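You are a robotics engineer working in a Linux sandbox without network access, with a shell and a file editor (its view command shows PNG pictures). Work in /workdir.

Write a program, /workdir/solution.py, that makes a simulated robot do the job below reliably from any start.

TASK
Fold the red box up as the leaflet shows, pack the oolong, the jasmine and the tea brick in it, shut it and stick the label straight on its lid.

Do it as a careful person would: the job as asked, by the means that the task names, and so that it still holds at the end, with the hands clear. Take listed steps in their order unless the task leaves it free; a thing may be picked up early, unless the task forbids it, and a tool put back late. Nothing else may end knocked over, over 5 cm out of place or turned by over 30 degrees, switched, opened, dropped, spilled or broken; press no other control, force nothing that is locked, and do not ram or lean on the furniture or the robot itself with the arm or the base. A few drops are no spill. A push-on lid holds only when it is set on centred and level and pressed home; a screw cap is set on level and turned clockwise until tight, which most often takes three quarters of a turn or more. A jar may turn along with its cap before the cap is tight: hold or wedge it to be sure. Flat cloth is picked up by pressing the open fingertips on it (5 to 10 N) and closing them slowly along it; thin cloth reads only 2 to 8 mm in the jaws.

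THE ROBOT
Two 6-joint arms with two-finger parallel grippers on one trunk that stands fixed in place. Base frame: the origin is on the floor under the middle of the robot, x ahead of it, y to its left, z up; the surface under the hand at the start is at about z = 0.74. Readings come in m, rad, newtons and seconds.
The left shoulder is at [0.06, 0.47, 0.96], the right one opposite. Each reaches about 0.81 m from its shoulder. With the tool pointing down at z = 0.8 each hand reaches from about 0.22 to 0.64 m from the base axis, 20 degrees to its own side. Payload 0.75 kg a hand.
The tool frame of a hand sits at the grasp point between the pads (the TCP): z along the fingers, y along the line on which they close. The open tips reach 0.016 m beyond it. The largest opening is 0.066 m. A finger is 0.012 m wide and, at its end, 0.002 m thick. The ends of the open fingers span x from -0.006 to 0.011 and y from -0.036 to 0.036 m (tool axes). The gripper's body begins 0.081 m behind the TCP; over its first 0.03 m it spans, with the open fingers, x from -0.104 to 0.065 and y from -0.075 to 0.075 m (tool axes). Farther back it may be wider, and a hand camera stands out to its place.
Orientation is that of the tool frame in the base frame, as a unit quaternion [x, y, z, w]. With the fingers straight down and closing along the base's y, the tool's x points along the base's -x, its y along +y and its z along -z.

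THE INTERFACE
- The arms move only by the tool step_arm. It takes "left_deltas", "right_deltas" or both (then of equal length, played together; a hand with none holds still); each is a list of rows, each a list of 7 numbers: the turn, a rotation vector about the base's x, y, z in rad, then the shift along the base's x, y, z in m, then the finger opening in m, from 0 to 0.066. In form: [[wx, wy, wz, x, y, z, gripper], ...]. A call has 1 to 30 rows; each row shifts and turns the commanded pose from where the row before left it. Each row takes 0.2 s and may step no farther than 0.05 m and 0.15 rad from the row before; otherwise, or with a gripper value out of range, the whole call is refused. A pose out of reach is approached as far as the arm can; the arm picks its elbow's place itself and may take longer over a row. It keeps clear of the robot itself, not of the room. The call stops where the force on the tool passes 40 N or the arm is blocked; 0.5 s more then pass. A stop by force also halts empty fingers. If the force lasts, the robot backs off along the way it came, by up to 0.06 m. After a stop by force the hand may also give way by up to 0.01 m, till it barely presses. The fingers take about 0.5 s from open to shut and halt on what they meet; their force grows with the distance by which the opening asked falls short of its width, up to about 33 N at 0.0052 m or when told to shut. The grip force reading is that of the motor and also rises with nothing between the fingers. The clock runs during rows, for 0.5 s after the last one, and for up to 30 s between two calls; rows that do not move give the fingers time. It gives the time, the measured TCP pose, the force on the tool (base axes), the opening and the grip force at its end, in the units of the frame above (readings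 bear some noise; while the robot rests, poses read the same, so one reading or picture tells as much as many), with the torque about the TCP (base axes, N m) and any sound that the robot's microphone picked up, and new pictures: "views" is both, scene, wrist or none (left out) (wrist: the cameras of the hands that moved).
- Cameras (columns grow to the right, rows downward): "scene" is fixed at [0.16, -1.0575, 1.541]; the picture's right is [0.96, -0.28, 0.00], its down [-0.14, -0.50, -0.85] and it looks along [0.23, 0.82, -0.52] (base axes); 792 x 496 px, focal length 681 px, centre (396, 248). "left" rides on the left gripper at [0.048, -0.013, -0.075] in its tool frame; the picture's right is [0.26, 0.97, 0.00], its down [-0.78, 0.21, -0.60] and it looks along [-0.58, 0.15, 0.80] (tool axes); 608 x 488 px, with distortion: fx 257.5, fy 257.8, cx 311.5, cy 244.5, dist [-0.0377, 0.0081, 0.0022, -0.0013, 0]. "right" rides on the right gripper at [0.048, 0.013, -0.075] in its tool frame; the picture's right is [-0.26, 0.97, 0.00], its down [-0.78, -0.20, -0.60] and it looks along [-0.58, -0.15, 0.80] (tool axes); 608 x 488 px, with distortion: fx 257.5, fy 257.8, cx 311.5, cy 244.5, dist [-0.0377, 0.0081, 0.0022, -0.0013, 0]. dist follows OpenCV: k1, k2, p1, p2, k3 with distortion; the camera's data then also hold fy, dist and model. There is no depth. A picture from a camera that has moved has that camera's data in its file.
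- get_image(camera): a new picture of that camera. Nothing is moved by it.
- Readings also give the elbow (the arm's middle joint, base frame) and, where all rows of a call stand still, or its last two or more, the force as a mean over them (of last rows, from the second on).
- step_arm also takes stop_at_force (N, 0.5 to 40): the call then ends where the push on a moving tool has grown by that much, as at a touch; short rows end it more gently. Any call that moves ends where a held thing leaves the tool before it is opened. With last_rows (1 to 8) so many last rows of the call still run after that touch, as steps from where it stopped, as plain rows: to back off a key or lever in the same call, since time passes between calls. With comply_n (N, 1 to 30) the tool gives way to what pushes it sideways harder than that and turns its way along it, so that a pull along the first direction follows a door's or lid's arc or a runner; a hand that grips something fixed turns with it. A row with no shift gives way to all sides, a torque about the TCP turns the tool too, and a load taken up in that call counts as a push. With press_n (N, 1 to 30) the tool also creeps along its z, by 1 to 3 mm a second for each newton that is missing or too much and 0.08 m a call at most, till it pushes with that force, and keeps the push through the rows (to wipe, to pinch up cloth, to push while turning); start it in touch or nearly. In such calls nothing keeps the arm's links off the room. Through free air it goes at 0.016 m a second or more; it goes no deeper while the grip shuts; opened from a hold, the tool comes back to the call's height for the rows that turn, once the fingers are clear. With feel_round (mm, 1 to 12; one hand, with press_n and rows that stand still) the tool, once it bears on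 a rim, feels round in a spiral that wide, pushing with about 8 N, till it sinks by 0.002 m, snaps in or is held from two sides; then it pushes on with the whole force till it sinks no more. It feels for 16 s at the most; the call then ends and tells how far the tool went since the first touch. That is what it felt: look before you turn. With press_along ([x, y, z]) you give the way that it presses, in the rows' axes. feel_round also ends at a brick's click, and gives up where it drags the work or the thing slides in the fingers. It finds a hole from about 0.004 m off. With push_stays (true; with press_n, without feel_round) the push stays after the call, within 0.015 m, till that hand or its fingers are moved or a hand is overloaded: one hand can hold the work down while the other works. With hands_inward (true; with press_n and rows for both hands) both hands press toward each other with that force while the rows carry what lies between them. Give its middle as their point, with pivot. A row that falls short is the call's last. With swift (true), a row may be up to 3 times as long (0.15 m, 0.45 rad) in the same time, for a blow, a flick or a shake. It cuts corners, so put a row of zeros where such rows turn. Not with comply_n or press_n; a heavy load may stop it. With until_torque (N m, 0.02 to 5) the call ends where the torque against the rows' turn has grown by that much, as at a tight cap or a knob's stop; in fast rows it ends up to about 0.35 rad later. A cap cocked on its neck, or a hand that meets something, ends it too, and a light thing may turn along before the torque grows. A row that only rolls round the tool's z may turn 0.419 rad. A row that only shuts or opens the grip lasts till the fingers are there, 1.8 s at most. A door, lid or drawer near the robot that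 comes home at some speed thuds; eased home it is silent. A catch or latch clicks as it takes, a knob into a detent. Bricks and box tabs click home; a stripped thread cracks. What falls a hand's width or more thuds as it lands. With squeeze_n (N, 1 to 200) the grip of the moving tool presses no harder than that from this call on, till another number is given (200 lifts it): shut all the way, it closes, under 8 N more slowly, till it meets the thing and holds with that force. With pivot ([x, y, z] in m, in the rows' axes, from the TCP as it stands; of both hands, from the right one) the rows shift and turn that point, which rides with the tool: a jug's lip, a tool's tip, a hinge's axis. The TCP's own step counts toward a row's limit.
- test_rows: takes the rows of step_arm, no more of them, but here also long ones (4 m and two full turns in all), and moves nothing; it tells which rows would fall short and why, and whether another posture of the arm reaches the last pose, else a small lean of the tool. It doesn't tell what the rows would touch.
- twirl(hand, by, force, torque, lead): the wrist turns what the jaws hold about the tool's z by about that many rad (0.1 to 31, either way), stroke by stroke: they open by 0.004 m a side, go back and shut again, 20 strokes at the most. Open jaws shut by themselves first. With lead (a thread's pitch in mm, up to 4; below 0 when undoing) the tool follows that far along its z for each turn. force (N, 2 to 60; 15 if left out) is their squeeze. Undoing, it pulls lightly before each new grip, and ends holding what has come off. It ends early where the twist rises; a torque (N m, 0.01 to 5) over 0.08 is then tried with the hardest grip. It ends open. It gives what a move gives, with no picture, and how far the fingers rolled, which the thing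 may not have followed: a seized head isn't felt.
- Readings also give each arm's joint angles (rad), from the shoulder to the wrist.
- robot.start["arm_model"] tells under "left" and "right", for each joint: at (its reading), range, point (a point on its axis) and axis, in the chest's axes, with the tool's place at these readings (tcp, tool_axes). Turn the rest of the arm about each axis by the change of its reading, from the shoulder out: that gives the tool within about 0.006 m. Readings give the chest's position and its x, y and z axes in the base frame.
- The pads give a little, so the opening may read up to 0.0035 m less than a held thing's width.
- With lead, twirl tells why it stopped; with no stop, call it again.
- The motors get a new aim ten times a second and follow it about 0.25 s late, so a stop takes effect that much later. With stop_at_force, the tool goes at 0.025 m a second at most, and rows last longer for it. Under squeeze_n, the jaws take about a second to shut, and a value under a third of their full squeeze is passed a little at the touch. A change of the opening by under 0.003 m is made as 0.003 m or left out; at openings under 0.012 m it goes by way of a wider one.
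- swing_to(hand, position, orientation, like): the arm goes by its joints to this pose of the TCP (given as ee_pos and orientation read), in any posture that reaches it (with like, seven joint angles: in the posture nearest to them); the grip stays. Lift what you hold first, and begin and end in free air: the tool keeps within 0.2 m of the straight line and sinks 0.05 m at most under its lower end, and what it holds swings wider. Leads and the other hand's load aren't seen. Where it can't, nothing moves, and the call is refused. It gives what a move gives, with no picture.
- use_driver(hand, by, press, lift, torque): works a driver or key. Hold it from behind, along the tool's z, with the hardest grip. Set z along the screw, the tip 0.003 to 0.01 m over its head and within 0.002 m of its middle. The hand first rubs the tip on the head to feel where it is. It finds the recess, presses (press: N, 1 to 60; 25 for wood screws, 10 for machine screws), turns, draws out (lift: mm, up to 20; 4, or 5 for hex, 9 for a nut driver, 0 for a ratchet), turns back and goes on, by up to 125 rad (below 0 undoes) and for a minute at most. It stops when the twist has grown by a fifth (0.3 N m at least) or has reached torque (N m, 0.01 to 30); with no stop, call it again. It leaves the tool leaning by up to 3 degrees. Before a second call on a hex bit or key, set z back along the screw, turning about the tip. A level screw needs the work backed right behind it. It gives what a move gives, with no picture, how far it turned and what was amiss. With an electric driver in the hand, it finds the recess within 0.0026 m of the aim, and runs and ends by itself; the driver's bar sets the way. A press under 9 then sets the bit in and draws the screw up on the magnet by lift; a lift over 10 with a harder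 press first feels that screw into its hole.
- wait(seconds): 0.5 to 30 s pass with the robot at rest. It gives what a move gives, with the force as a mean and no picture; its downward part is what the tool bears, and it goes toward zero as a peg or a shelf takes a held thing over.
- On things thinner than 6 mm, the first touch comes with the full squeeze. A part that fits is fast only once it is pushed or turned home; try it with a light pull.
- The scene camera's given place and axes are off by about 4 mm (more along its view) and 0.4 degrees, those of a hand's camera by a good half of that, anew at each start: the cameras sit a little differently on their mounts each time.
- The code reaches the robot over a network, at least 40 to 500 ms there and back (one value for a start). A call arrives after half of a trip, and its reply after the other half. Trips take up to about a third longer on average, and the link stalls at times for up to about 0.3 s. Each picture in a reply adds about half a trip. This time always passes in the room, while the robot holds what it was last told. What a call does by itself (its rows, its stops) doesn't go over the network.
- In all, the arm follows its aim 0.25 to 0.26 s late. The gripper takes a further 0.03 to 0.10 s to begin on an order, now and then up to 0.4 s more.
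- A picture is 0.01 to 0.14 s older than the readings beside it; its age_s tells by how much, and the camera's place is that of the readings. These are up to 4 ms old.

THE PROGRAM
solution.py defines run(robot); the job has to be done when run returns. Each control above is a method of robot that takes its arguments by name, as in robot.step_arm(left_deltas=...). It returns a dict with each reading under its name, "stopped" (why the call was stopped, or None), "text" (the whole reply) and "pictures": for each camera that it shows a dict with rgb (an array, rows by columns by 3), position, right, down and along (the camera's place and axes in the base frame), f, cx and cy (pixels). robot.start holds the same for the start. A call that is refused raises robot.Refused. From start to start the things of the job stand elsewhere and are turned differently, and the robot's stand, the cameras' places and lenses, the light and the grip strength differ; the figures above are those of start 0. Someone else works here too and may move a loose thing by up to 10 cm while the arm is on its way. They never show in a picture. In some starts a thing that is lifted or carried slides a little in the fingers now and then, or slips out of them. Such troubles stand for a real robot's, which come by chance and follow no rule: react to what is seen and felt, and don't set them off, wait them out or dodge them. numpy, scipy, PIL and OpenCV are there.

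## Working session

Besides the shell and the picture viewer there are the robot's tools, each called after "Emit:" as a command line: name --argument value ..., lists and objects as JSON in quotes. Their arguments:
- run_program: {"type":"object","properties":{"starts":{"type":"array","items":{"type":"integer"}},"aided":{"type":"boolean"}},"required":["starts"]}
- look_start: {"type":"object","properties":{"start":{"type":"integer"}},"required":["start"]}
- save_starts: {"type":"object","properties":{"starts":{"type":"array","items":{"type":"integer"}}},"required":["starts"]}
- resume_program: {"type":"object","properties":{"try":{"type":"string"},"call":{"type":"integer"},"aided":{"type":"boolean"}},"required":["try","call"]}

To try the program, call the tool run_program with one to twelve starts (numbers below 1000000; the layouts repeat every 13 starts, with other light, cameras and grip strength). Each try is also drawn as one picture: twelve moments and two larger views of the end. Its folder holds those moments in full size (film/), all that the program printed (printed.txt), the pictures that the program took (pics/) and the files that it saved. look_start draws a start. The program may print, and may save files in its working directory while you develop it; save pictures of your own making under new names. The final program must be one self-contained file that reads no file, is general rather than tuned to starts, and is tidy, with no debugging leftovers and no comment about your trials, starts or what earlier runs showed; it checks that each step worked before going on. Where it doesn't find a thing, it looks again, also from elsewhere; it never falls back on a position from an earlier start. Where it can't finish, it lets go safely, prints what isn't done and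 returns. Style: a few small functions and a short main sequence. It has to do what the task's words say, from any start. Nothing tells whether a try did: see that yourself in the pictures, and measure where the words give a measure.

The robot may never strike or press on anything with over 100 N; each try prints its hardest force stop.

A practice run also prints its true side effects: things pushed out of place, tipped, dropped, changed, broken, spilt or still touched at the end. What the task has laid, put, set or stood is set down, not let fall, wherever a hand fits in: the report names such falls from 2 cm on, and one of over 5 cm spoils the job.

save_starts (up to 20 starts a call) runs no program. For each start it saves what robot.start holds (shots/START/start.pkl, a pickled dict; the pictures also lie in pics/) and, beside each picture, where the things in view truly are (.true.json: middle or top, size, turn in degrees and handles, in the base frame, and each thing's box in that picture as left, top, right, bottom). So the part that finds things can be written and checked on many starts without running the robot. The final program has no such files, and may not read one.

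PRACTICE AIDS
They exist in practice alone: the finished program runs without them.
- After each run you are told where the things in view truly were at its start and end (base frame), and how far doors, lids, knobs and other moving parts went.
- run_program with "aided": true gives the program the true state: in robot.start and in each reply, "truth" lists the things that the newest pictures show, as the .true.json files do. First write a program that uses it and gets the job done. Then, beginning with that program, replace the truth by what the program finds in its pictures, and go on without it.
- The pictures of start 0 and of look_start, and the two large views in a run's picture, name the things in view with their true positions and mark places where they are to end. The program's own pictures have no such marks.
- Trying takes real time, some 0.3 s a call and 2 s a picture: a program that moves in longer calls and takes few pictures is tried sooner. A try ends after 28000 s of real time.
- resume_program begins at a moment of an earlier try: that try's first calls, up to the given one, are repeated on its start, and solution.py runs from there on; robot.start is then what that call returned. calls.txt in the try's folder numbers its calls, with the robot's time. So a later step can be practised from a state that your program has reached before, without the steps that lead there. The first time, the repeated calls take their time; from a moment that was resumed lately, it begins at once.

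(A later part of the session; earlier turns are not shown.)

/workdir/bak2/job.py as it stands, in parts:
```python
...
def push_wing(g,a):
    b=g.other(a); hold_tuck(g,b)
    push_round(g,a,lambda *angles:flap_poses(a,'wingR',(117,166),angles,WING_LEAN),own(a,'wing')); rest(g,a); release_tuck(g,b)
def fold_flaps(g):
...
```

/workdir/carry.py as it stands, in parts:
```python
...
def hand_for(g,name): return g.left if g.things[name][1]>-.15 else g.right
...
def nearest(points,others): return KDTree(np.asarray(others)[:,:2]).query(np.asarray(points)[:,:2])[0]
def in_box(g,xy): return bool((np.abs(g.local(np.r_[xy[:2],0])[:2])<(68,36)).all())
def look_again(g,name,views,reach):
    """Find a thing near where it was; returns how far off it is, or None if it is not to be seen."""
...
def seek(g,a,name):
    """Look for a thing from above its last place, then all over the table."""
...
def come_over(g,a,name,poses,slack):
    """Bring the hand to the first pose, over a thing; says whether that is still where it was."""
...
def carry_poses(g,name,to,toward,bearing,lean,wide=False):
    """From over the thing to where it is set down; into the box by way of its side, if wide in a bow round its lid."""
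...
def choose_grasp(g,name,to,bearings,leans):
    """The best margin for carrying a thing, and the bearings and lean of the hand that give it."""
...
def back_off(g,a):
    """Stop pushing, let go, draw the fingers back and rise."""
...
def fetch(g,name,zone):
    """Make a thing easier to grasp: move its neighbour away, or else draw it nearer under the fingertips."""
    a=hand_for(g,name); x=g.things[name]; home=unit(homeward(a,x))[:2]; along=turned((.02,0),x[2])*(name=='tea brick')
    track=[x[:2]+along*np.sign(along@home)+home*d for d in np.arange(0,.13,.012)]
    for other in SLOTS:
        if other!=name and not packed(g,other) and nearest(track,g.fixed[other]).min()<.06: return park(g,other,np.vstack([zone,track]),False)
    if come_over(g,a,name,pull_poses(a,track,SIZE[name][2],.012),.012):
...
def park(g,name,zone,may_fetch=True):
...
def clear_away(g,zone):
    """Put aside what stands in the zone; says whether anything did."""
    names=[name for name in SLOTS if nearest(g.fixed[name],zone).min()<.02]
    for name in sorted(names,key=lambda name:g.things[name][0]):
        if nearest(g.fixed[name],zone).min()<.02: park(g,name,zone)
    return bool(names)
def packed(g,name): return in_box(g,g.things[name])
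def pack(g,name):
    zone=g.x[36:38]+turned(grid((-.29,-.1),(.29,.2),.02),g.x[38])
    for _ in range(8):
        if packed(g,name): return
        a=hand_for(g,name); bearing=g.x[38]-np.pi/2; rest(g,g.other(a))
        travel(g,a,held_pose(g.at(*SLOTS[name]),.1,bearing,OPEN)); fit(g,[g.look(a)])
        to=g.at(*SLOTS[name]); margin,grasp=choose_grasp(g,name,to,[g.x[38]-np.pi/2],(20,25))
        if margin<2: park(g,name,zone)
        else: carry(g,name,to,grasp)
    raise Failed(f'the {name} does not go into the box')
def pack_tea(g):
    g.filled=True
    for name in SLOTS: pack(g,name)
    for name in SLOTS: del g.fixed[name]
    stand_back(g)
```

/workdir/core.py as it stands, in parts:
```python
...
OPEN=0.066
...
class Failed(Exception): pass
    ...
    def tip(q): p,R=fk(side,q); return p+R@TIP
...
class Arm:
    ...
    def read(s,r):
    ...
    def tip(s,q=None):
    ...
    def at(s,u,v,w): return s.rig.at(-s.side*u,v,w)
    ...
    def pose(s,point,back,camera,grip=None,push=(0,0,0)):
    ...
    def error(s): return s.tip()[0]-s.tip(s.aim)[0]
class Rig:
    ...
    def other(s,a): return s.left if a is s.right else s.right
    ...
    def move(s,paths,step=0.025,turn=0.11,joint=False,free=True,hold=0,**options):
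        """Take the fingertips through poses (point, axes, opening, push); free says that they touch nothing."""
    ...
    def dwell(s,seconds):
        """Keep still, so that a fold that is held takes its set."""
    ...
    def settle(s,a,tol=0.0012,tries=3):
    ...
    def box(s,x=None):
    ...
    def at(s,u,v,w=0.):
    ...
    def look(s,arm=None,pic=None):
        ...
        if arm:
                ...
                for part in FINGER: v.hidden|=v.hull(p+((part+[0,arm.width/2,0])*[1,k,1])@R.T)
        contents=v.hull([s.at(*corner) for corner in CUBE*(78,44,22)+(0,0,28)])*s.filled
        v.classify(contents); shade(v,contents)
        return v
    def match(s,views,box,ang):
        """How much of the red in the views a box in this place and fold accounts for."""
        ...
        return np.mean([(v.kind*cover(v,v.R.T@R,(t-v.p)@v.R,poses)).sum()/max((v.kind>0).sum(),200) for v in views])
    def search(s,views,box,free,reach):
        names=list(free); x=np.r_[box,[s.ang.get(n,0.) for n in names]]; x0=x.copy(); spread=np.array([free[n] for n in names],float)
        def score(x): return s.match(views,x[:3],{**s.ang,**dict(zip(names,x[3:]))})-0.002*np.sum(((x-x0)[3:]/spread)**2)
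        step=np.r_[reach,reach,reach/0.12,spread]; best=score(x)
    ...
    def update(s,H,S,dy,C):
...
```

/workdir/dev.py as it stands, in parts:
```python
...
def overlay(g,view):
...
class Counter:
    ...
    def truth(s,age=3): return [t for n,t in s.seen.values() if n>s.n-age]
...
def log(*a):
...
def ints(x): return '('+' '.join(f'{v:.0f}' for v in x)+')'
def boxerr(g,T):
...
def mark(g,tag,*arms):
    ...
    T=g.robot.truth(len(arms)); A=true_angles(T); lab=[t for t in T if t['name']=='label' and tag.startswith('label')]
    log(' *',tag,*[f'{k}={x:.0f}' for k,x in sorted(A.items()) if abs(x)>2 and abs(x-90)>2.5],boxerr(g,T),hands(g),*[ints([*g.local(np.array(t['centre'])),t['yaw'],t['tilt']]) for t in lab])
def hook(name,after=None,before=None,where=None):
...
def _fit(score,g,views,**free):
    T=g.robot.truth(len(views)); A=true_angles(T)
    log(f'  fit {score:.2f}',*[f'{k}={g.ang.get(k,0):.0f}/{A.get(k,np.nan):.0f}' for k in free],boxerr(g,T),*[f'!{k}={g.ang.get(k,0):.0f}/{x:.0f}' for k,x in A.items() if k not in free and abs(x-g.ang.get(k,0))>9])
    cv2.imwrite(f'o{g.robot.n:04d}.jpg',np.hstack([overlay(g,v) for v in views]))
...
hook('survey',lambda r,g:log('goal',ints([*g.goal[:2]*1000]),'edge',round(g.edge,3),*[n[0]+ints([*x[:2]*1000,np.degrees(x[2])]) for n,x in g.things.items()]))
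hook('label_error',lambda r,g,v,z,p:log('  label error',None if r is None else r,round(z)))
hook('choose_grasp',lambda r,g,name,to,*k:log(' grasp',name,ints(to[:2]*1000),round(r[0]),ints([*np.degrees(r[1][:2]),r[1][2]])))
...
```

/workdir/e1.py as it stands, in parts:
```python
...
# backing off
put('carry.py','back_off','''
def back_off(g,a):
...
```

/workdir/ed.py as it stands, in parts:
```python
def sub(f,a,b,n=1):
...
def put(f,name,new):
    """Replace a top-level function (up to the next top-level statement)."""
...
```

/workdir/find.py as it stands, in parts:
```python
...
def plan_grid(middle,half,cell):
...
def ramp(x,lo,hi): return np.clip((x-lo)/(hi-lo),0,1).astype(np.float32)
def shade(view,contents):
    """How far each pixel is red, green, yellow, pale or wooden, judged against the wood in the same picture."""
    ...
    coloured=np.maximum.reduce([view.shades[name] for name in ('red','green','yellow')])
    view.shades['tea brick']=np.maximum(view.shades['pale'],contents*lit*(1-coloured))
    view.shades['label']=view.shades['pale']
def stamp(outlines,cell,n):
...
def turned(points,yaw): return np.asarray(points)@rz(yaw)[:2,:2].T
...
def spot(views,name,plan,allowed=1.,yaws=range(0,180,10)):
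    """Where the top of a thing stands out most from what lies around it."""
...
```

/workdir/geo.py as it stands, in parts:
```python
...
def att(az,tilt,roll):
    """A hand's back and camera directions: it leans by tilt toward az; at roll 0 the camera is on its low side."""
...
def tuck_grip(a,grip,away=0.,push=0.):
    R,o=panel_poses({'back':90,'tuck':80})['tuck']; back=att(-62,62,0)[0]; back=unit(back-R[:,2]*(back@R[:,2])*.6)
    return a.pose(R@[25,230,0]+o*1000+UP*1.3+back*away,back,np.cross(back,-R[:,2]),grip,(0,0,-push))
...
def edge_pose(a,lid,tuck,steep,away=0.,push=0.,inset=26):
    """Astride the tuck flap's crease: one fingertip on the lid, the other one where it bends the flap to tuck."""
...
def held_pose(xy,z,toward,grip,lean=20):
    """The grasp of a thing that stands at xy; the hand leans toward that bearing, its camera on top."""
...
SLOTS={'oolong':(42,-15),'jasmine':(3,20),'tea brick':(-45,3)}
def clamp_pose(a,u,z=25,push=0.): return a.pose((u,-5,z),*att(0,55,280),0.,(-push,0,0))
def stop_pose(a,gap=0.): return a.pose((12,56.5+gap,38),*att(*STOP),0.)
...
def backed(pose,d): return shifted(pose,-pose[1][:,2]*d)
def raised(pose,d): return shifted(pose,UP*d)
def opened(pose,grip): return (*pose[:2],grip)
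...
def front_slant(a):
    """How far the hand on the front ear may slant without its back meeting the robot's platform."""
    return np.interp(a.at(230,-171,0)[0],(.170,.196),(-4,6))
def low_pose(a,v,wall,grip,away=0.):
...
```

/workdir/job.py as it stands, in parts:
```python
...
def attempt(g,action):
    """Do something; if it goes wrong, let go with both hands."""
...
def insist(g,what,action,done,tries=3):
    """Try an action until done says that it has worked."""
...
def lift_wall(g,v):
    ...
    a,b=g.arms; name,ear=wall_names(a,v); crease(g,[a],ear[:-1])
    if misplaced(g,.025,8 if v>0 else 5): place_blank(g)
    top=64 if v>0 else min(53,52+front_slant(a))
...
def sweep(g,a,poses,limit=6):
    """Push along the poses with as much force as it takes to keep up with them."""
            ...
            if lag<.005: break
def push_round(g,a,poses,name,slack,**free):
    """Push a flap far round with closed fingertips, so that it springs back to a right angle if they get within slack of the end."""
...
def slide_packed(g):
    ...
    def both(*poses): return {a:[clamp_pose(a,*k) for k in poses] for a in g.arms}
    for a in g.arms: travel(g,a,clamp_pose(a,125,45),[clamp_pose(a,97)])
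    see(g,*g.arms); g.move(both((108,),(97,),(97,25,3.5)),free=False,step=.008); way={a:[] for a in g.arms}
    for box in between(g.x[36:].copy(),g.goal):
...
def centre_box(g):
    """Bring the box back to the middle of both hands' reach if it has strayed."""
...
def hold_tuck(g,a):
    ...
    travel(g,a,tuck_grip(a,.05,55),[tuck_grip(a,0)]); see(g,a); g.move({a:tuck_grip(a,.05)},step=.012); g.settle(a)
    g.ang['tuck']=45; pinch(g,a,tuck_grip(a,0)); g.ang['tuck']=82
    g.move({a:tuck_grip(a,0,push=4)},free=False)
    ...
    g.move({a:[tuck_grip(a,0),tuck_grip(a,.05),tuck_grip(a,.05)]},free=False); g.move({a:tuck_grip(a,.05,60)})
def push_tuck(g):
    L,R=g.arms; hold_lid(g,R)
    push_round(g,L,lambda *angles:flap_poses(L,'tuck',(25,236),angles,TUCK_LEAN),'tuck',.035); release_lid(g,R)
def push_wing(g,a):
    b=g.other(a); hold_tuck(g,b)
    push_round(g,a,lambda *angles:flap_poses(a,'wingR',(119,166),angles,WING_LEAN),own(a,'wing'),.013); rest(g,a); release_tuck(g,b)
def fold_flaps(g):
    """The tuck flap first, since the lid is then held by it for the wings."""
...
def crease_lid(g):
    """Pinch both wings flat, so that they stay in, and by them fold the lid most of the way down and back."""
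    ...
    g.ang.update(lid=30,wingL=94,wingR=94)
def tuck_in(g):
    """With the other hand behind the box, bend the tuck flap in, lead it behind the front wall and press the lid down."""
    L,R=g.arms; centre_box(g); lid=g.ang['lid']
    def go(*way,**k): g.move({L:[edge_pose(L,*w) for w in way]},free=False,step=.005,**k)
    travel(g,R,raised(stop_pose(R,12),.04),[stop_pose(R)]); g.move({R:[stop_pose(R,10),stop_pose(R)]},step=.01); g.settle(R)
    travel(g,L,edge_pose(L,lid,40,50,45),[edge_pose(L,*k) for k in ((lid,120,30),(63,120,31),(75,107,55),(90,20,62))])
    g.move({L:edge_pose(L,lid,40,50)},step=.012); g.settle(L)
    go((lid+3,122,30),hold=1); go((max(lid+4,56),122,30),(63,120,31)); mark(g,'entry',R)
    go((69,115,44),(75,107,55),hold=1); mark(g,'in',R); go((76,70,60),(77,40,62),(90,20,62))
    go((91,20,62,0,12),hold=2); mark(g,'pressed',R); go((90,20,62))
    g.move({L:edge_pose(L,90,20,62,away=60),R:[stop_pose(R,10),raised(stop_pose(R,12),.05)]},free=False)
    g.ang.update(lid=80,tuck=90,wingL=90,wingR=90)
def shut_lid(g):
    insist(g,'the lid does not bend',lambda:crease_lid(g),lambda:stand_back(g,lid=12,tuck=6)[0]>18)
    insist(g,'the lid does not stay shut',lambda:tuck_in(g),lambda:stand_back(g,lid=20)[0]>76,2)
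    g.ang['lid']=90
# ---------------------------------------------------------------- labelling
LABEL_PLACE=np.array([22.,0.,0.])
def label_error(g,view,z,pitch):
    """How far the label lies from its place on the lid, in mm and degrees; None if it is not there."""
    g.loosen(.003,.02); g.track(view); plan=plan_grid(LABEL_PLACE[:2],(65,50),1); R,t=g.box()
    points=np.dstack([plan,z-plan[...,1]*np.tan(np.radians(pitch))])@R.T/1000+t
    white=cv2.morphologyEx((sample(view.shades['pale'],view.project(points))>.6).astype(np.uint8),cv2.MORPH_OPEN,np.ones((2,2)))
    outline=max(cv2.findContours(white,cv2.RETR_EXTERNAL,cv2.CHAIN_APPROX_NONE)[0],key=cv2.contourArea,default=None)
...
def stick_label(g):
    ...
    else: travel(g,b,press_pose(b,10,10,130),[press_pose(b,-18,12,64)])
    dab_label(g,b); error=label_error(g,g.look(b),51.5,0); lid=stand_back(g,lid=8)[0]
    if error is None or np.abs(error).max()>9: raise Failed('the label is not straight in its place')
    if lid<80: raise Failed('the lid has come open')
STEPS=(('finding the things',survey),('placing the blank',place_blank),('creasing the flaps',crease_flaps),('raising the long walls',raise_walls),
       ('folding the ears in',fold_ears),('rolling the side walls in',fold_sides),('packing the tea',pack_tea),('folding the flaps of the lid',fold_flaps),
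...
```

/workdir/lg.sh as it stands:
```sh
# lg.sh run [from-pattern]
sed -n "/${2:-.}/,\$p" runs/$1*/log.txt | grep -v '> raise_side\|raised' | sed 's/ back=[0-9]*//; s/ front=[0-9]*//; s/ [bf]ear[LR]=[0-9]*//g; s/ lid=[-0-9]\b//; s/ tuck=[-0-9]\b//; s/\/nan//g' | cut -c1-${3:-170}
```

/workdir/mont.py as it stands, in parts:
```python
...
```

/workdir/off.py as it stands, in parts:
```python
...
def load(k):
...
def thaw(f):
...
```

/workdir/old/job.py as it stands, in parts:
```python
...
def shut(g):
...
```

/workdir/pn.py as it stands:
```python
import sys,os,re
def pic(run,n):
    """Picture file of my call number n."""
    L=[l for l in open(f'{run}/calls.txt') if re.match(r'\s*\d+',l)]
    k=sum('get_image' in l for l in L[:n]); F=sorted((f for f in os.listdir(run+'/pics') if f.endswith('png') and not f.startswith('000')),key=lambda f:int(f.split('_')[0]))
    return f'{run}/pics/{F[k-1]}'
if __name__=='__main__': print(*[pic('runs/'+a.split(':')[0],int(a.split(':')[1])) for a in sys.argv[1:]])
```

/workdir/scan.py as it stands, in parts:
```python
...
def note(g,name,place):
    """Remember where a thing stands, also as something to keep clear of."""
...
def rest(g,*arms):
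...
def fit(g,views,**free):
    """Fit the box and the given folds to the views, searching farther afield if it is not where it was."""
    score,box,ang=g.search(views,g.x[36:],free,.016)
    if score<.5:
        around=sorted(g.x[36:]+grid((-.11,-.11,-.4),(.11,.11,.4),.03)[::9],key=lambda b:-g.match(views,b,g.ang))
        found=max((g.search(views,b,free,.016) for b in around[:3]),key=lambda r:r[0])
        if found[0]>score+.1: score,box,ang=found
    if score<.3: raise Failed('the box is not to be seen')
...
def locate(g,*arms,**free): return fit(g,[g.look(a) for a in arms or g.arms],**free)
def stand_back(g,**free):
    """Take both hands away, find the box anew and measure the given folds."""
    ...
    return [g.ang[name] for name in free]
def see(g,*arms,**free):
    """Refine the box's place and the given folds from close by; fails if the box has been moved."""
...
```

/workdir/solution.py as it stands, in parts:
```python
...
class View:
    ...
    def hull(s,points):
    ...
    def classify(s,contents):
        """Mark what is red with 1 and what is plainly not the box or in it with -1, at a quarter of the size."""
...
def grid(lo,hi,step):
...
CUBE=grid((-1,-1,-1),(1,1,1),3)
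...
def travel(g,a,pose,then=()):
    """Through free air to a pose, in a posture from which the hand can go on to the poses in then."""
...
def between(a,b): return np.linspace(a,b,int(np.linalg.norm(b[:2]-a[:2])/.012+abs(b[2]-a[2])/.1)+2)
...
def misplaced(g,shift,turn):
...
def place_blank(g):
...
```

```bash
cd /workdir && python3 mont.py v/a.png 1 0.9 runs/101_start73/o0721.jpg runs/101_start75/o0785.jpg; grep -h "SOUND" runs/101_start69/log.txt | tail -3; for k in 64 74; do echo == $k; sh lg.sh 101_start$k "STEP 7" 150 | sed 's/ inner[LR]=[0-9]*//g; s/ top[LR]=[0-9]*//g' | grep -v "centre_box\|label" | sed -n '8,42p'; done
```

```text
380 SOUND heard: click
581 SOUND heard: click
== 64
786   fit 0.81 box(363 30 -91) err(2 -1 1)
786  > push_tuck
796   see 0.56 l box(362 30 -92) err(5 -1 0)
809  * tuck tuck=144 box(368 30 -95) err(-1 -1 3) l(-30 33 125)e(-5 5 -2)w0.0 r(69 50 88)e(2 0 1)w2.4
816   fit 0.77 box(365 29 -93) err(2 -1 1)
816  > push_wing left
837  * wingL tuck=82 wingL=145 box(364 27 -93) err(-2 2 -0) l(-53 27 118)e(3 1 2)w0.0
846   fit 0.76 box(364 27 -92) err(3 -1 0)
846  > push_wing right
857   see 0.87 r box(364 27 -93) err(5 -6 1)
869  * wingR tuck=79 wingL=86 box(364 27 -93) err(5 -6 1) r(53 27 119)e(-2 -0 3)w0.0
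878   fit 0.72 box(364 27 -93) err(6 -1 2) !wingR=82/1
878 STEP 8 shutting the lid
878  > crease_lid
889  * pinched  l(-64 45 124)e(0 -3 0)w11.6 r(66 50 124)e(1 2 -0)w7.8
893  * 72 wingL=163 wingR=-20 box(372 26 -88) err(-2 -0 -3) l(-66 -16 73)e(-2 2 3)w11.2 r(65 -14 74)e(0 4 4)w7.5
899   fit 0.75 lid=30 tuck=81/79 box(371 23 -89) err(2 -1 1) !wingR=94/-7
899  > tuck_in
899  > slide_packed
906  * clamped box(366 29 -93) err(2 5 -1) l(-94 -9 24)e(3 -4 -1)w0.0 r(96 -5 23)e(-1 -0 -2)w0.0
911   fit 0.72 box(366 30 -93) err(3 -0 -0) !wingR=94/-7
923  * entry lid=59 tuck=127 wingR=-9 box(365 30 -94) err(4 -0 1) l(15 -25 85)e(3 0 6)w27.5 r(12 57 40)e(0 0 2)w0.0
925  * in lid=70 tuck=121 wingR=-17 box(365 31 -94) err(4 -1 1) l(15 -31 76)e(3 1 8)w28.2 r(12 57 40)e(0 0 2)w0.0
928  * pressed wingR=-28 box(358 33 -95) err(11 -3 2) l(12 -50 42)e(0 -1 5)w64.6 r(12 56 41)e(-0 -1 3)w0.0
934   fit 0.72 lid=88 box(355 34 -95) err(4 0 0) !wingR=90/-12
1012   fit 0.67 lid=89 box(341 41 -94) err(3 -0 0) !wingR=90/-16
1012 DONE
1015 END lid=72 outerL=89 outerR=89 tuck=101 wingL=97 wingR=-16 box(341 41 -94) err(3 -0 0)
== 74
657   fit 0.78 box(366 37 -96) err(1 -3 -0)
657  > push_tuck
667   see 0.61 l box(367 36 -97) err(3 -3 0)
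681  * tuck tuck=152 box(369 36 -98) err(1 -3 1) l(-28 36 132)e(-3 8 6)w0.0 r(68 47 88)e(2 1 0)w2.0
688   fit 0.81 box(375 36 -98) err(3 -3 0)
688  > push_wing left
711  * wingL tuck=81 wingL=149 box(375 33 -97) err(1 -0 -0) l(-54 29 118)e(2 2 2)w0.0
720   fit 0.78 box(374 31 -96) err(4 -4 1)
720  > push_wing right
744  * wingR tuck=79 wingR=148 box(374 31 -97) err(1 -3 1) r(52 25 119)e(-3 -1 3)w0.0
753   fit 0.75 box(375 31 -98) err(2 -3 0)
753 STEP 8 shutting the lid
753  > crease_lid
764  * pinched  l(-67 49 125)e(-3 1 1)w9.4 r(65 48 123)e(0 1 -1)w9.7
768  * 72 wingL=166 wingR=167 box(382 30 -98) err(-5 -2 0) l(-68 -15 73)e(-3 3 2)w9.4 r(65 -12 74)e(0 6 3)w9.4
774   fit 0.74 lid=30 tuck=82/75 box(380 29 -96) err(1 -3 -0)
774  > tuck_in
784  * entry lid=60 tuck=126 wingR=99 box(381 27 -96) err(0 -1 -0) l(15 -23 83)e(3 3 4)w28.1 r(11 59 44)e(-1 2 6)w0.0
786  * in lid=70 tuck=119 wingR=99 box(382 27 -96) err(-1 -1 -0) l(15 -30 73)e(3 3 5)w26.9 r(11 59 44)e(-1 2 6)w0.0
789  * pressed wingR=99 box(375 31 -96) err(6 -5 -0) l(13 -49 37)e(1 0 0)w64.4 r(11 59 46)e(-1 2 8)w0.0
796   fit 0.74 lid=73 box(374 31 -96) err(2 -3 -0) !wingL=90/99 !wingR=90/99
796  > tuck_in
806  * entry lid=80 tuck=103 wingR=99 box(379 29 -100) err(-3 -1 4) tilt9 l(15 -32 73)e(3 -7 -6)w27.3 r(16 67 40)e(4 10 2)w0.0
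808  * in lid=77 tuck=100 wingR=99 box(382 31 -100) err(-6 -3 4) l(13 -33 67)e(1 -0 -0)w26.5 r(14 63 40)e(2 6 2)w0.0
811  * pressed wingR=99 box(374 32 -101) err(2 -4 5) l(13 -50 37)e(1 -1 0)w64.0 r(11 58 42)e(-1 1 4)w0.0
818   fit 0.76 lid=76 box(372 33 -101) err(2 -3 -0) !wingL=90/99 !wingR=90/99
818 FAILED in insist : the lid does not stay shut 
818  > back_off left
820  > back_off right
826   fit 0.77 box(372 33 -101) err(2 -3 -0) !wingL=90/99 !wingR=90/99
826  > crease_lid
826  > slide_packed
833  * clamped wingL=99 box(365 36 -96) err(3 -2 2) l(-98 -2 25)e(-1 3 -0)w0.0 r(96 -9 24)e(-1 -4 -1)w0.0
838   fit 0.76 box(365 36 -96) err(2 -4 0) !wingL=90/99 !wingR=90/99
845 STOPPED stopped in row 1 (right hand): the force on the tool passed its limit at 40 N (the readings are from after the
```

View /workdir/v/a.png

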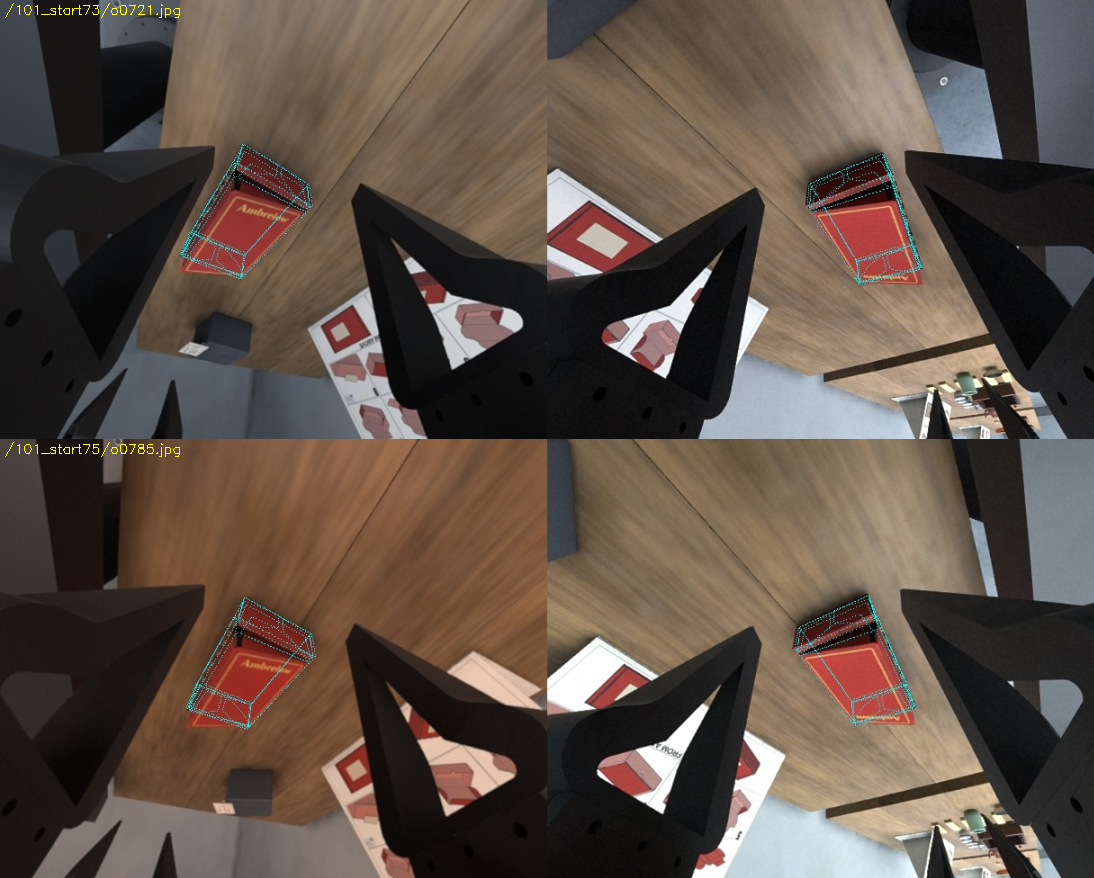

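```bash
cd /workdir && echo == 66; sh lg.sh 101_start66 "STEP 6" 150 | sed 's/ inner[LR]=[0-9]*//g; s/ top[LR]=[0-9]*//g' | head -32; echo == 65; sed -n '/STEP 4/,/STEP 5/p' runs/101_start65/log.txt | cut -c1-190 | head -24; echo == 64;  sed -n '/STEP 3/,/STEP 4/p' runs/101_start64/log.txt | grep -v "SHORT\|back_off" | cut -c1-150 | head -24; grep goal runs/101_start{64,67,75}/log.txt
```

```text
== 66
534 STEP 6 packing the tea
537   fit 0.97 box(362 57 -95) err(6 -2 -0)
537  grasp oolong (349 15) 13 (240 -185 20)
539   look oolong 1 (450 470 0) (6 1 758 12 0)
551   look oolong 4 (345 15 -180) (2 -1 761 -52 0)
554   fit 0.98 box(360 55 -94) err(3 -1 0)
554  grasp jasmine (383 49) 6 (260 -184 25)
556   look jasmine 0 (323 480 0) (7 0 758 -103 0)
568   look jasmine 3 (384 46 -180) (3 -3 761 173 0)
571   fit 0.97 box(360 55 -94) err(4 -1 0)
571  grasp tea brick (370 99) 8 (270 -184 20)
573   look tea brick None (551 431 90) (-35 -86 751 -90 0)
573  > seek left tea brick
577   look tea brick 97 (595 517 90) (9 0 751 -90 0)
580   fit 0.97 box(360 55 -94) err(4 -1 0)
580  grasp tea brick (370 99) 8 (270 -184 20)
582   look tea brick 2 (593 518 90) (7 1 751 -90 0)
597   look tea brick None (370 99 -184) (-1 -1 751 176 0)
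597  > seek left tea brick
602   look tea brick None (370 99 -184) (-1 -1 751 176 0)
618   fit 0.82 box(381 -39 -92) err(-39 45 -31)
618  grasp tea brick (369 42) -50 (9 -213 25)
618  grasp tea brick (300 570) 17 (9 30 35)
620   look tea brick None (207 590 -171) (-164 490 751 176 0)
620  > seek left tea brick
624   look tea brick None (207 590 -171) (-164 490 751 176 0)
637  grasp tea brick (340 430) -4 (63 60 20)
637  > fetch tea brick
640   look tea brick None (342 -84 -117) (-29 -184 751 176 0)
640  > seek left tea brick
644   look tea brick None (342 -84 -117) (-29 -184 751 176 0)
656  grasp tea brick (380 430) 8 (-184 210 0)
== 65
250 STEP 4 folding the ears in
250  > fold_ear_pair left
252   see 0.95 r front=85/86 box(386 23 -91) err(6 1 0)
261  * rim  r(55 -51 38)e(-0 0 1)w2.5
264 STOPPED stopped in row 1 (left hand): the force on the tool passed its limit at 48 N (the readings are from after the 
264 FAILED in move from run : stopped in row 1 (left hand): the force on the tool passed its limit at 48 N (the readings l(-137 96 101)e(0 0 0)w56.9 r(55 -50 40)e(0 0 0)w2.5
264  > back_off left
266  > back_off right
273   fit 0.88 bearL=5/nan fearL=3/3 back=77/nan front=88/nan box(372 29 -95) err(4 1 1) !fearR=0/-9
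273  > fold_ear_pair left
283  * rim  r(55 -52 38)e(0 -1 -0)w2.3
298  * bearL back=75 bearL=159 fearL=2 fearR=-9 box(370 31 -94) err(3 1 -1) l(-65 32 22)e(0 1 -0)w0.0 r(55 -56 38)e(-0 -1 0)w2.3
315  * fearL back=75 bearL=95 fearL=163 fearR=-9 innerL=20 box(370 31 -94) err(1 0 0) l(-65 -32 26)e(1 -1 0)w0.0 r(52 -55 38)e(-0 -1 0)w2.3
320 FAILED swing refused left r(53 -58 94)e(-2 0 1)w36.4
326   fit 0.89 bearL=82/95 fearL=82/97 back=78/nan front=92/nan box(371 31 -94) err(4 1 1)
326  > fold_ear_pair right
328   see 0.95 l front=90/86 box(371 31 -94) err(-2 2 0)
338  * rim  l(-56 -52 37)e(-1 -1 -0)w2.3
341   see 0.90 r bearR=0/-1 back=75/nan box(371 34 -94) err(-3 1 1)
353  * bearR back=75 bearL=95 bearR=153 fearL=97 fearR=-9 box(370 34 -94) err(-2 1 1) l(-56 -51 37)e(-1 -1 -0)w2.3 r(64 33 23)e(-1 2 1)w0.0
356   see 0.95 r fearR=-3/-9 front=91/89 box(370 34 -94) err(-1 -3 -1)
368  * fearR back=75 bearL=95 fearL=97 fearR=150 innerR=22 box(370 34 -94) err(-1 -3 -1) l(-58 -53 38)e(-1 -0 0)w2.3 r(64 -30 27)e(-2 1 1)w0.0
376   fit 0.88 bearR=82/92 fearR=82/89 back=78/nan front=91/nan box(371 32 -94) err(5 1 1) !fearL=82/97 !bearL=82/95
376 STEP 5 rolling the side walls in
== 64
254 STEP 3 raising the long walls
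254  > lift_wall -1
261   see 0.95 l fearL=19/25 box(365 35 -93) err(-2 -3 -1)
263   see 0.95 l fearL=20/25 box(365 35 -93) err(-2 -6 -0)
268 FAILED in move from lift_wall : a hand falls short of its aim l(-132 -74 27)e(0 0 0)w44.5 r(-2 -10 1)e(8 -3 -4)w3.7
277   fit 0.92 front=1/0 fearL=22/24 box(362 36 -93) err(2 -2 -0)
277  > lift_wall -1
287   see 0.95 l fearL=24/24 box(361 35 -93) err(-2 -5 -0)
292 FAILED in move from lift_wall : a hand falls short of its aim l(-134 -88 33)e(0 0 0)w43.9 r(-3 -12 1)e(6 -5 -4)w3.1
301   fit 0.93 front=3/0 fearL=25/24 box(365 34 -93) err(2 -2 0)
301  > lift_wall -1
320  * lifted bearL=24 fearL=44 front=53 innerL=18 box(367 28 -90) err(-3 3 -3) l(-99 -56 29)e(8 1 -4)w2.0 r(3 -10 1)e(8 -3 -4)w4.1
331   fit 0.92 front=30/28 fearL=25/38 box(366 28 -86) err(2 -1 -0)
331  > lift_wall 1
331  slide (408 30 -86) (408 28 -97)
336   fit 0.98 box(366 28 -86) err(1 1 -0) !fearL=25/38
338 STOPPED stopped in row 2 (left hand): the force on the tool passed its limit at 40 N (the readings are from after the 
338 FAILED in move from pull : stopped in row 2 (left hand): the force on the tool passed its limit at 40 N (the readings l(-118 26 6)e(0 0 0)w0.0 r(1
349   fit 0.92 box(366 52 -86) err(2 -2 -1) !fearL=25/37
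349  slide (408 53 -87) (408 28 -97)
354   fit 0.98 box(366 52 -86) err(1 1 -1) !fearL=25/37
357 STOPPED stopped in row 2 (left hand): the force on the tool passed its limit at 40 N (the readings are from after the 
357 FAILED in move from pull : stopped in row 2 (left hand): the force on the tool passed its limit at 40 N (the readings l(-122 44 5)e(0 0 0)w0.0 r(1
368   fit 0.91 box(364 45 -86) err(3 -1 -1) !fearL=25/37
runs/101_start64/log.txt:29 goal (368 34) edge 0.205 l(430 -379 298) o(262 250 0) t(482 236 32) j(520 359 0)
runs/101_start67/log.txt:29 goal (368 34) edge 0.235 l(559 -313 255) o(269 238 0) t(511 291 74) j(622 388 0)
runs/101_start75/log.txt:29 goal (368 34) edge 0.195 l(472 -390 293) o(380 299 0) t(480 273 28) j(388 223 0)
```

```bash
cd /workdir && python3 mont.py v/a.png 3 0.8 $(python3 pn.py 101_start66:582 101_start66:597 101_start66:600) && sed -n '580,598p' runs/101_start66/calls.txt | cut -c1-140; grep -c . runs/101_start66/printed.txt; ls runs/101_start66 | head -5; ls runs/101_start66/film
```

```text
580 1025.8 s get_image
581 1032.5 s step_arm
582 1032.7 s get_image
583 1035.0 s step_arm
584 1035.8 s step_arm
585 1036.8 s step_arm
586 1037.8 s step_arm
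587 1039.6 s step_arm
588 1040.7 s step_arm
589 1047.4 s step_arm
590 1048.2 s step_arm
591 1049.1 s step_arm
592 1050.0 s step_arm
593 1052.6 s step_arm
594 1054.0 s step_arm
595 1055.7 s step_arm
596 1057.1 s step_arm
597 1057.3 s get_image
598 1060.8 s step_arm
1
calls.txt
ck_0.pkl
ck_1.pkl
ck_2.pkl
ck_3.pkl
00_0s.png
01_53s.png
02_91s.png
03_148s.png
04_235s.png
05_328s.png
06_535s.png
07_699s.png
08_866s.png
09_1070s.png
10_1162s.png
11_1272s.png
```

View /workdir/v/a.png

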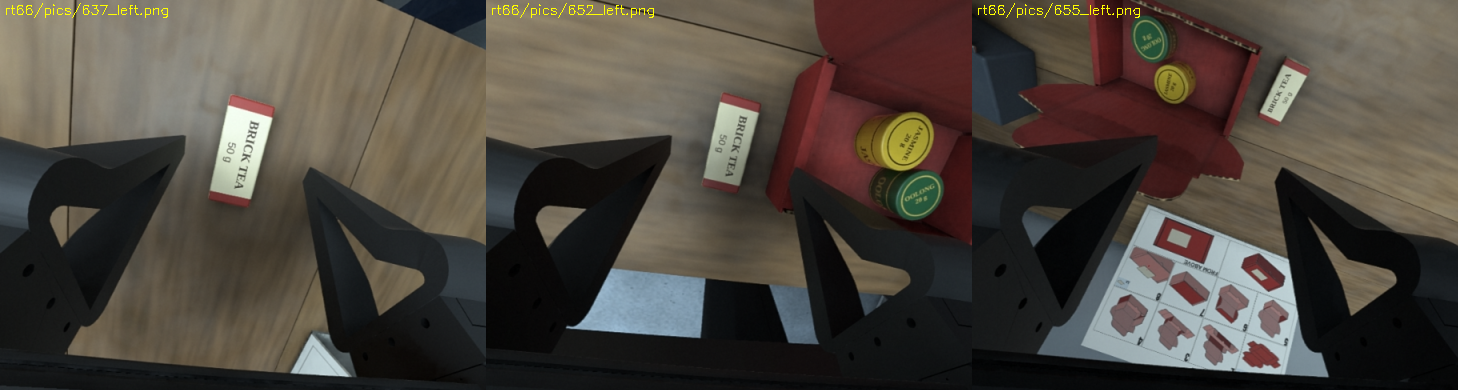

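```bash
cd /workdir && cat > e3.py <<'E'
exec(open('ed.py').read())
# contents of the box: whatever in it is not wood
sub('core.py',"""contents=v.hull([s.at(*corner) for corner in CUBE*(78,44,22)+(0,0,28)])*s.filled
        v.classify(contents); shade(v,contents)""","""shade(v,v.hull([s.at(*corner) for corner in CUBE*(78,44,22)+(0,0,28)])*s.filled)
        v.classify(v.shades['contents']>.5)""")
sub('find.py',"def shade(view,contents):","def shade(view,inside):")
sub('find.py',"""    view.shades['tea brick']=np.maximum(view.shades['pale'],contents*lit*(1-coloured))
""","""    view.shades['contents']=inside*(1-view.shades['wood'])
    view.shades['tea brick']=np.maximum(view.shades['pale'],view.shades['contents']*lit*(1-coloured))
""")
sub('scan.py',"    if score<.5:\n        around","    if score<.5 or np.linalg.norm((box-g.x[36:])*(1,1,.1))>.025:\n        around")
sub('scan.py',"if found[0]>score+.1:","if found[0]>score+.05:")
put('carry.py','carry','''
def convey(g,a,poses,step):
    if not .017<a.width<.051: raise Failed('the tea is not in the hand')
    g.move({a:poses},free=False,step=step)
def carry(g,name,to,grasp):
    """Take a thing up and set it down at to. Returns False if it or the box has moved, or it has slipped."""
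    a=hand_for(g,name); poses=carry_poses(g,name,to,*grasp); turn=g.things[name][2]; inside=in_box(g,to)
    if not come_over(g,a,name,poses,.02): return False
    poses=carry_poses(g,name,to,grasp[0]+(g.things[name][2]-turn)*(name=='tea brick'),*grasp[1:]); place,last=np.r_[to[:2],grasp[1]],poses[-1]
    try:
        g.move({a:poses[:2]},step=.012); g.settle(a)
        g.move({a:opened(poses[1],0)},free=False,hold=4,squeeze_n=25); a.load=.045
        convey(g,a,poses[2:3],.012); convey(g,a,poses[3:-1],.02); g.settle(a,.002)
        gone=inside and not in_place(g,g.other(a))
        if gone:
            convey(g,a,[poses[-3],*(raised(pose,.04) for pose in poses[-5:1:-1])],.02)
            place,last=g.things[name],opened(poses[1],0)
        convey(g,a,[last],.01)
    except Failed:
        if a.load: g.things[name]=np.r_[a.tip()[0][:2],g.things[name][2]]
        back_off(g,a); stand_back(g); seek(g,a,name)
        return False
    loose=opened(last,a.width+.008); a.load=0
    g.move({a:loose},free=False,hold=2,squeeze_n=200); g.move({a:raised(loose,.06)},step=.015)
    note(g,name,place); g.move({a:opened(raised(loose,.075),OPEN)})
    if gone or inside and not in_place(g,g.other(a)): stand_back(g); seek(g,a,name); return False
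    if look_again(g,name,[g.look(a)],.03) is None: seek(g,a,name)
    return True
''')
sub('scan.py',"def see(g,*arms,**free):",'''def in_place(g,*arms):
    """Whether the box still stands where it was last seen."""
    return g.match([g.look(a) for a in arms],g.x[36:],g.ang)>.45
def see(g,*arms,**free):''')
put('carry.py','packed',"def unpacked(g): return [name for name in SLOTS if name in g.fixed]\n")
sub('carry.py',"    for other in SLOTS:\n        if other!=name and not packed(g,other) and nearest","    for other in unpacked(g):\n        if other!=name and nearest")
sub('carry.py',"names=[name for name in SLOTS if nearest(g.fixed[name],zone).min()<.02]","names=[name for name in unpacked(g) if nearest(g.fixed[name],zone).min()<.02]")
put('carry.py','pack','''
def pack(g,name):
    zone=g.goal[:2]+turned(grid((-.29,-.1),(.29,.2),.02),g.goal[2])
    for _ in range(9):
        if in_box(g,g.things[name]):
            del g.fixed[name]
            return
        centre_box(g); a=hand_for(g,name); rest(g,g.other(a))
        travel(g,a,held_pose(g.at(*SLOTS[name]),.1,g.x[38]-np.pi/2,OPEN)); locate(g,a)
        if misplaced(g,.03,10): stand_back(g); continue
        to=g.at(*SLOTS[name]); margin,grasp=choose_grasp(g,name,to,[g.x[38]-np.pi/2],(20,25))
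        if margin<2: park(g,name,zone)
        else: carry(g,name,to,grasp)
    raise Failed(f'the {name} does not go into the box')
''')
sub('carry.py',"""    for name in SLOTS: pack(g,name)
    for name in SLOTS: del g.fixed[name]
""","""    for name in unpacked(g): pack(g,name)
""")
sub('job.py',"""    for a in g.arms: travel(g,a,clamp_pose(a,125,45),[clamp_pose(a,97)])
""","""    if clear_away(g,np.vstack([box[:2]+turned(grid((-.27,-.08),(.27,.08),.02),box[2]) for box in between(g.x[36:],g.goal)])): stand_back(g)
    for a in g.arms: travel(g,a,clamp_pose(a,125,45),[clamp_pose(a,97)])
""")
# front ear
sub('geo.py',"(.170,.196),(-4,6))","(.193,.223),(-4,6))")
sub('job.py',"if misplaced(g,.025,8 if v>0 else 5): place_blank(g)","if misplaced(g,.025,8) or v<0 and front_slant(a)<1: place_blank(g)")
# flaps
put('job.py','push_round','''
def push_round(g,a,poses,name,slack,end=146,**free):
    """Push a flap far round with closed fingertips. If they get within slack of the end, it keeps a good half of that."""
    def path(*shares): return poses(*np.multiply(shares,end))
    arc=(-.27,0,.17,.34,.51,.65,.79,.9,1,1)
    travel(g,a,backed(path(arc[0])[0],.055),path(*arc)); see(g,a,**free)
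    g.move({a:path(arc[0])[0][:3]},step=.009); sweep(g,a,path(*arc[1:])); g.dwell(8); mark(g,name,a)
    g.ang[name]=end*(.56 if np.linalg.norm(a.error())<slack else .3)
    way=[p[:3] for p in path(.89,.75,.62,.48,.38)]
    g.move({a:way+[backed(way[-1],.06)]},free=False,step=.012)
''')
sub('job.py',"TUCK_LEAN),'tuck',.035)","TUCK_LEAN),'tuck',.035,116)")
sub('job.py',"def push_tuck(g):\n",'def push_tuck(g):\n    """Only so far that it keeps the spring with which it later holds the lid shut."""\n')
sub('job.py',"g.ang['tuck']=82","g.ang['tuck']=66")
sub('geo.py',"{'back':90,'tuck':80}","{'back':90,'tuck':68}")
sub('job.py',"'wingR',(119,166)","'wingR',(117,166)")
put('job.py','fold_flaps','''
def check_wings(g):
    """Stand back and see whether a wing that was pushed still stands out."""
    rest(g,*g.arms); views=[g.look(a) for a in g.arms]; fit(g,views)
    for name in ('wingL','wingR'):
        flat,now=(g.search(views,g.x[36:],{},.002,{name:angle})[0] for angle in (0,g.ang.get(name,0)))
        if flat>now+.01: g.ang[name]=0
def fold_flaps(g):
    """The tuck flap first, since the lid is then held by it for the wings."""
    pushes={'tuck':lambda:push_tuck(g),'wingL':lambda:push_wing(g,g.left),'wingR':lambda:push_wing(g,g.right)}
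    for _ in range(9):
        centre_box(g); unfolded=[name for name in pushes if g.ang.get(name,0)<60]
        if not unfolded: return
        attempt(g,pushes[unfolded[0]]); check_wings(g)
    raise Failed('a flap of the lid does not fold in')
''')
sub('core.py',"def search(s,views,box,free,reach):","def search(s,views,box,free,reach,given={}):")
sub('core.py',"x=np.r_[box,[s.ang.get(n,0.) for n in names]]","ang={**s.ang,**given}; x=np.r_[box,[ang.get(n,0.) for n in names]]")
sub('core.py',"{**s.ang,**dict(zip(names,x[3:]))}","{**ang,**dict(zip(names,x[3:]))}")
# shutting
put('job.py','tuck_in','''
def tuck_in(g):
    """With the other hand behind the box, bend the tuck flap in, lead it behind the front wall and press the lid down."""
    L,R=g.arms; centre_box(g); lid=g.ang['lid']; ajar=lid>65
    def go(*way,**k): g.move({L:[edge_pose(L,*w) for w in way]},free=False,step=.005,**k)
    first=(lid,20,62) if ajar else (lid,40,50)
    travel(g,R,raised(stop_pose(R,12),.04),[stop_pose(R)]); g.move({R:[stop_pose(R,10),stop_pose(R)]},step=.01); g.settle(R)
    travel(g,L,edge_pose(L,*first,45),[edge_pose(L,*k) for k in ((63,116,31),(75,104,55),(90,20,62))[2*ajar:]])
    g.move({L:edge_pose(L,*first)},step=.012); g.settle(L)
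    if not ajar:
        go((lid+3,117,30),hold=1); go((max(lid+4,56),117,30),(63,116,31)); mark(g,'entry',R)
        go((69,111,44),(75,104,55)); mark(g,'in',R); go((76,70,60),(77,40,62))
    go((90,20,62)); go((91,20,62,0,12),hold=2); g.dwell(25 if ajar else 10); mark(g,'pressed',R); go((90,20,62))
    g.move({L:edge_pose(L,90,20,62,away=60),R:[stop_pose(R,10),raised(stop_pose(R,12),.05)]},free=False,step=.008)
    g.ang.update(lid=80,tuck=90,wingL=90,wingR=90)
def lid_shut(g):
    """Look at the lid from low down at the side, where a gap shows best."""
    a=g.left; stand_back(g,lid=20); travel(g,a,a.pose((175,-10,55),*att(0,35,0),OPEN)); views=[g.look(a)]; rest(g,a)
    _,_,ang=max((g.search(views,g.x[36:],{'lid':10},.004,{'lid':lid}) for lid in (50,72,90)),key=lambda found:found[0])
    g.ang['lid']=90 if ang['lid']>84 else ang['lid']; mark(g,f'lid {ang["lid"]:.0f}',a)
    return g.ang['lid']==90
def press_lid(g): insist(g,'the lid does not stay shut',lambda:tuck_in(g),lambda:lid_shut(g))
''')
put('job.py','shut_lid','''
def shut_lid(g):
    if g.ang.get('lid',0)<=18: insist(g,'the lid does not bend',lambda:crease_lid(g),lambda:stand_back(g,lid=12)[0]>18)
    press_lid(g)
''')
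sub('job.py',"""; lid=stand_back(g,lid=8)[0]
    if error is None or np.abs(error).max()>9: raise Failed('the label is not straight in its place')
    if lid<80: raise Failed('the lid has come open')
""","""
    if not lid_shut(g): press_lid(g)
    if error is None or np.abs(error).max()>9: raise Failed('the label is not straight in its place')
""")
sub('dev.py',"hook('label_error'","""_sr=Rig.search
def _search(s,views,box,free,reach,given={}):
    r=_sr(s,views,box,free,reach,given)
    if given: log('   search',given,f'{r[0]:.3f}',ints(r[2].values()))
    if 'lid' in given: cv2.imwrite(f'l{s.robot.n:04d}.jpg',overlay(s,views[0]))
    return r
Rig.search=_search
_ip=in_place
def in_place(g,*arms):
    m=g.match([g.look(a) for a in arms],g.x[36:],g.ang)
    if m<.75: log('  in place',round(m,2),boxerr(g,g.robot.truth(len(arms))))
    return m>.45
hook('label_error'""")
sub('dev.py',"if abs(x)>2 and abs(x-90)>2.5]","if abs(x)>2 and abs(x-90)>2.5 or k=='lid' and x>80]")
sub('dev.py',"*[f'!{k}={g.ang.get(k,0):.0f}/{x:.0f}' for k,x in A.items() if k not in free and abs(x-g.ang.get(k,0))>9]","*[f'!{k}={g.ang.get(k,0):.0f}/{x:.0f}' for k,x in A.items() if k not in free and abs(x-g.ang.get(k,0))>(0 if k=='tuck' and x>9 else 11)]")
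E
python3 e3.py && python3 - <<'E'
import json
exec(open('/workdir/off.py').read())
from PIL import Image
for run,f,place in (('099_start62','702_left',(.372,.074)),('099_start52','650_left',(.375,.076)),('099_start57','758_left',(.375,.073)),('101_start66','652_left',(.37,.099))):
    pic=json.load(open(f'runs/{run}/pics/{f}.json')); pic['rgb']=np.array(Image.open(f'runs/{run}/pics/{f}.png').convert('RGB'))
    g=thaw(f'runs/{run}/ck_6.pkl'); g.filled=True
    v=View(pic); shade(v,v.hull([g.at(*c) for c in CUBE*(78,44,22)+(0,0,28)])); v.classify(v.shades['contents']>.5)
    s,p=spot([v],'tea brick',plan_grid(place,(.08,.08),.003)); print(run,round(float(s),2),ints(p*1000),round(g.match([v],g.x[36:],g.ang),2))
E
cat > p.py <<'E'
def run(robot): print(robot.start['text'][:900])
E
cp p.py solution.py
```

```text
099_start62 0.8 (372 80 0) 0.89
099_start52 0.66 (378 67 0) 0.75
099_start57 0.69 (378 64 0) 0.76
101_start66 0.53 (379 108 0) 0.09
```

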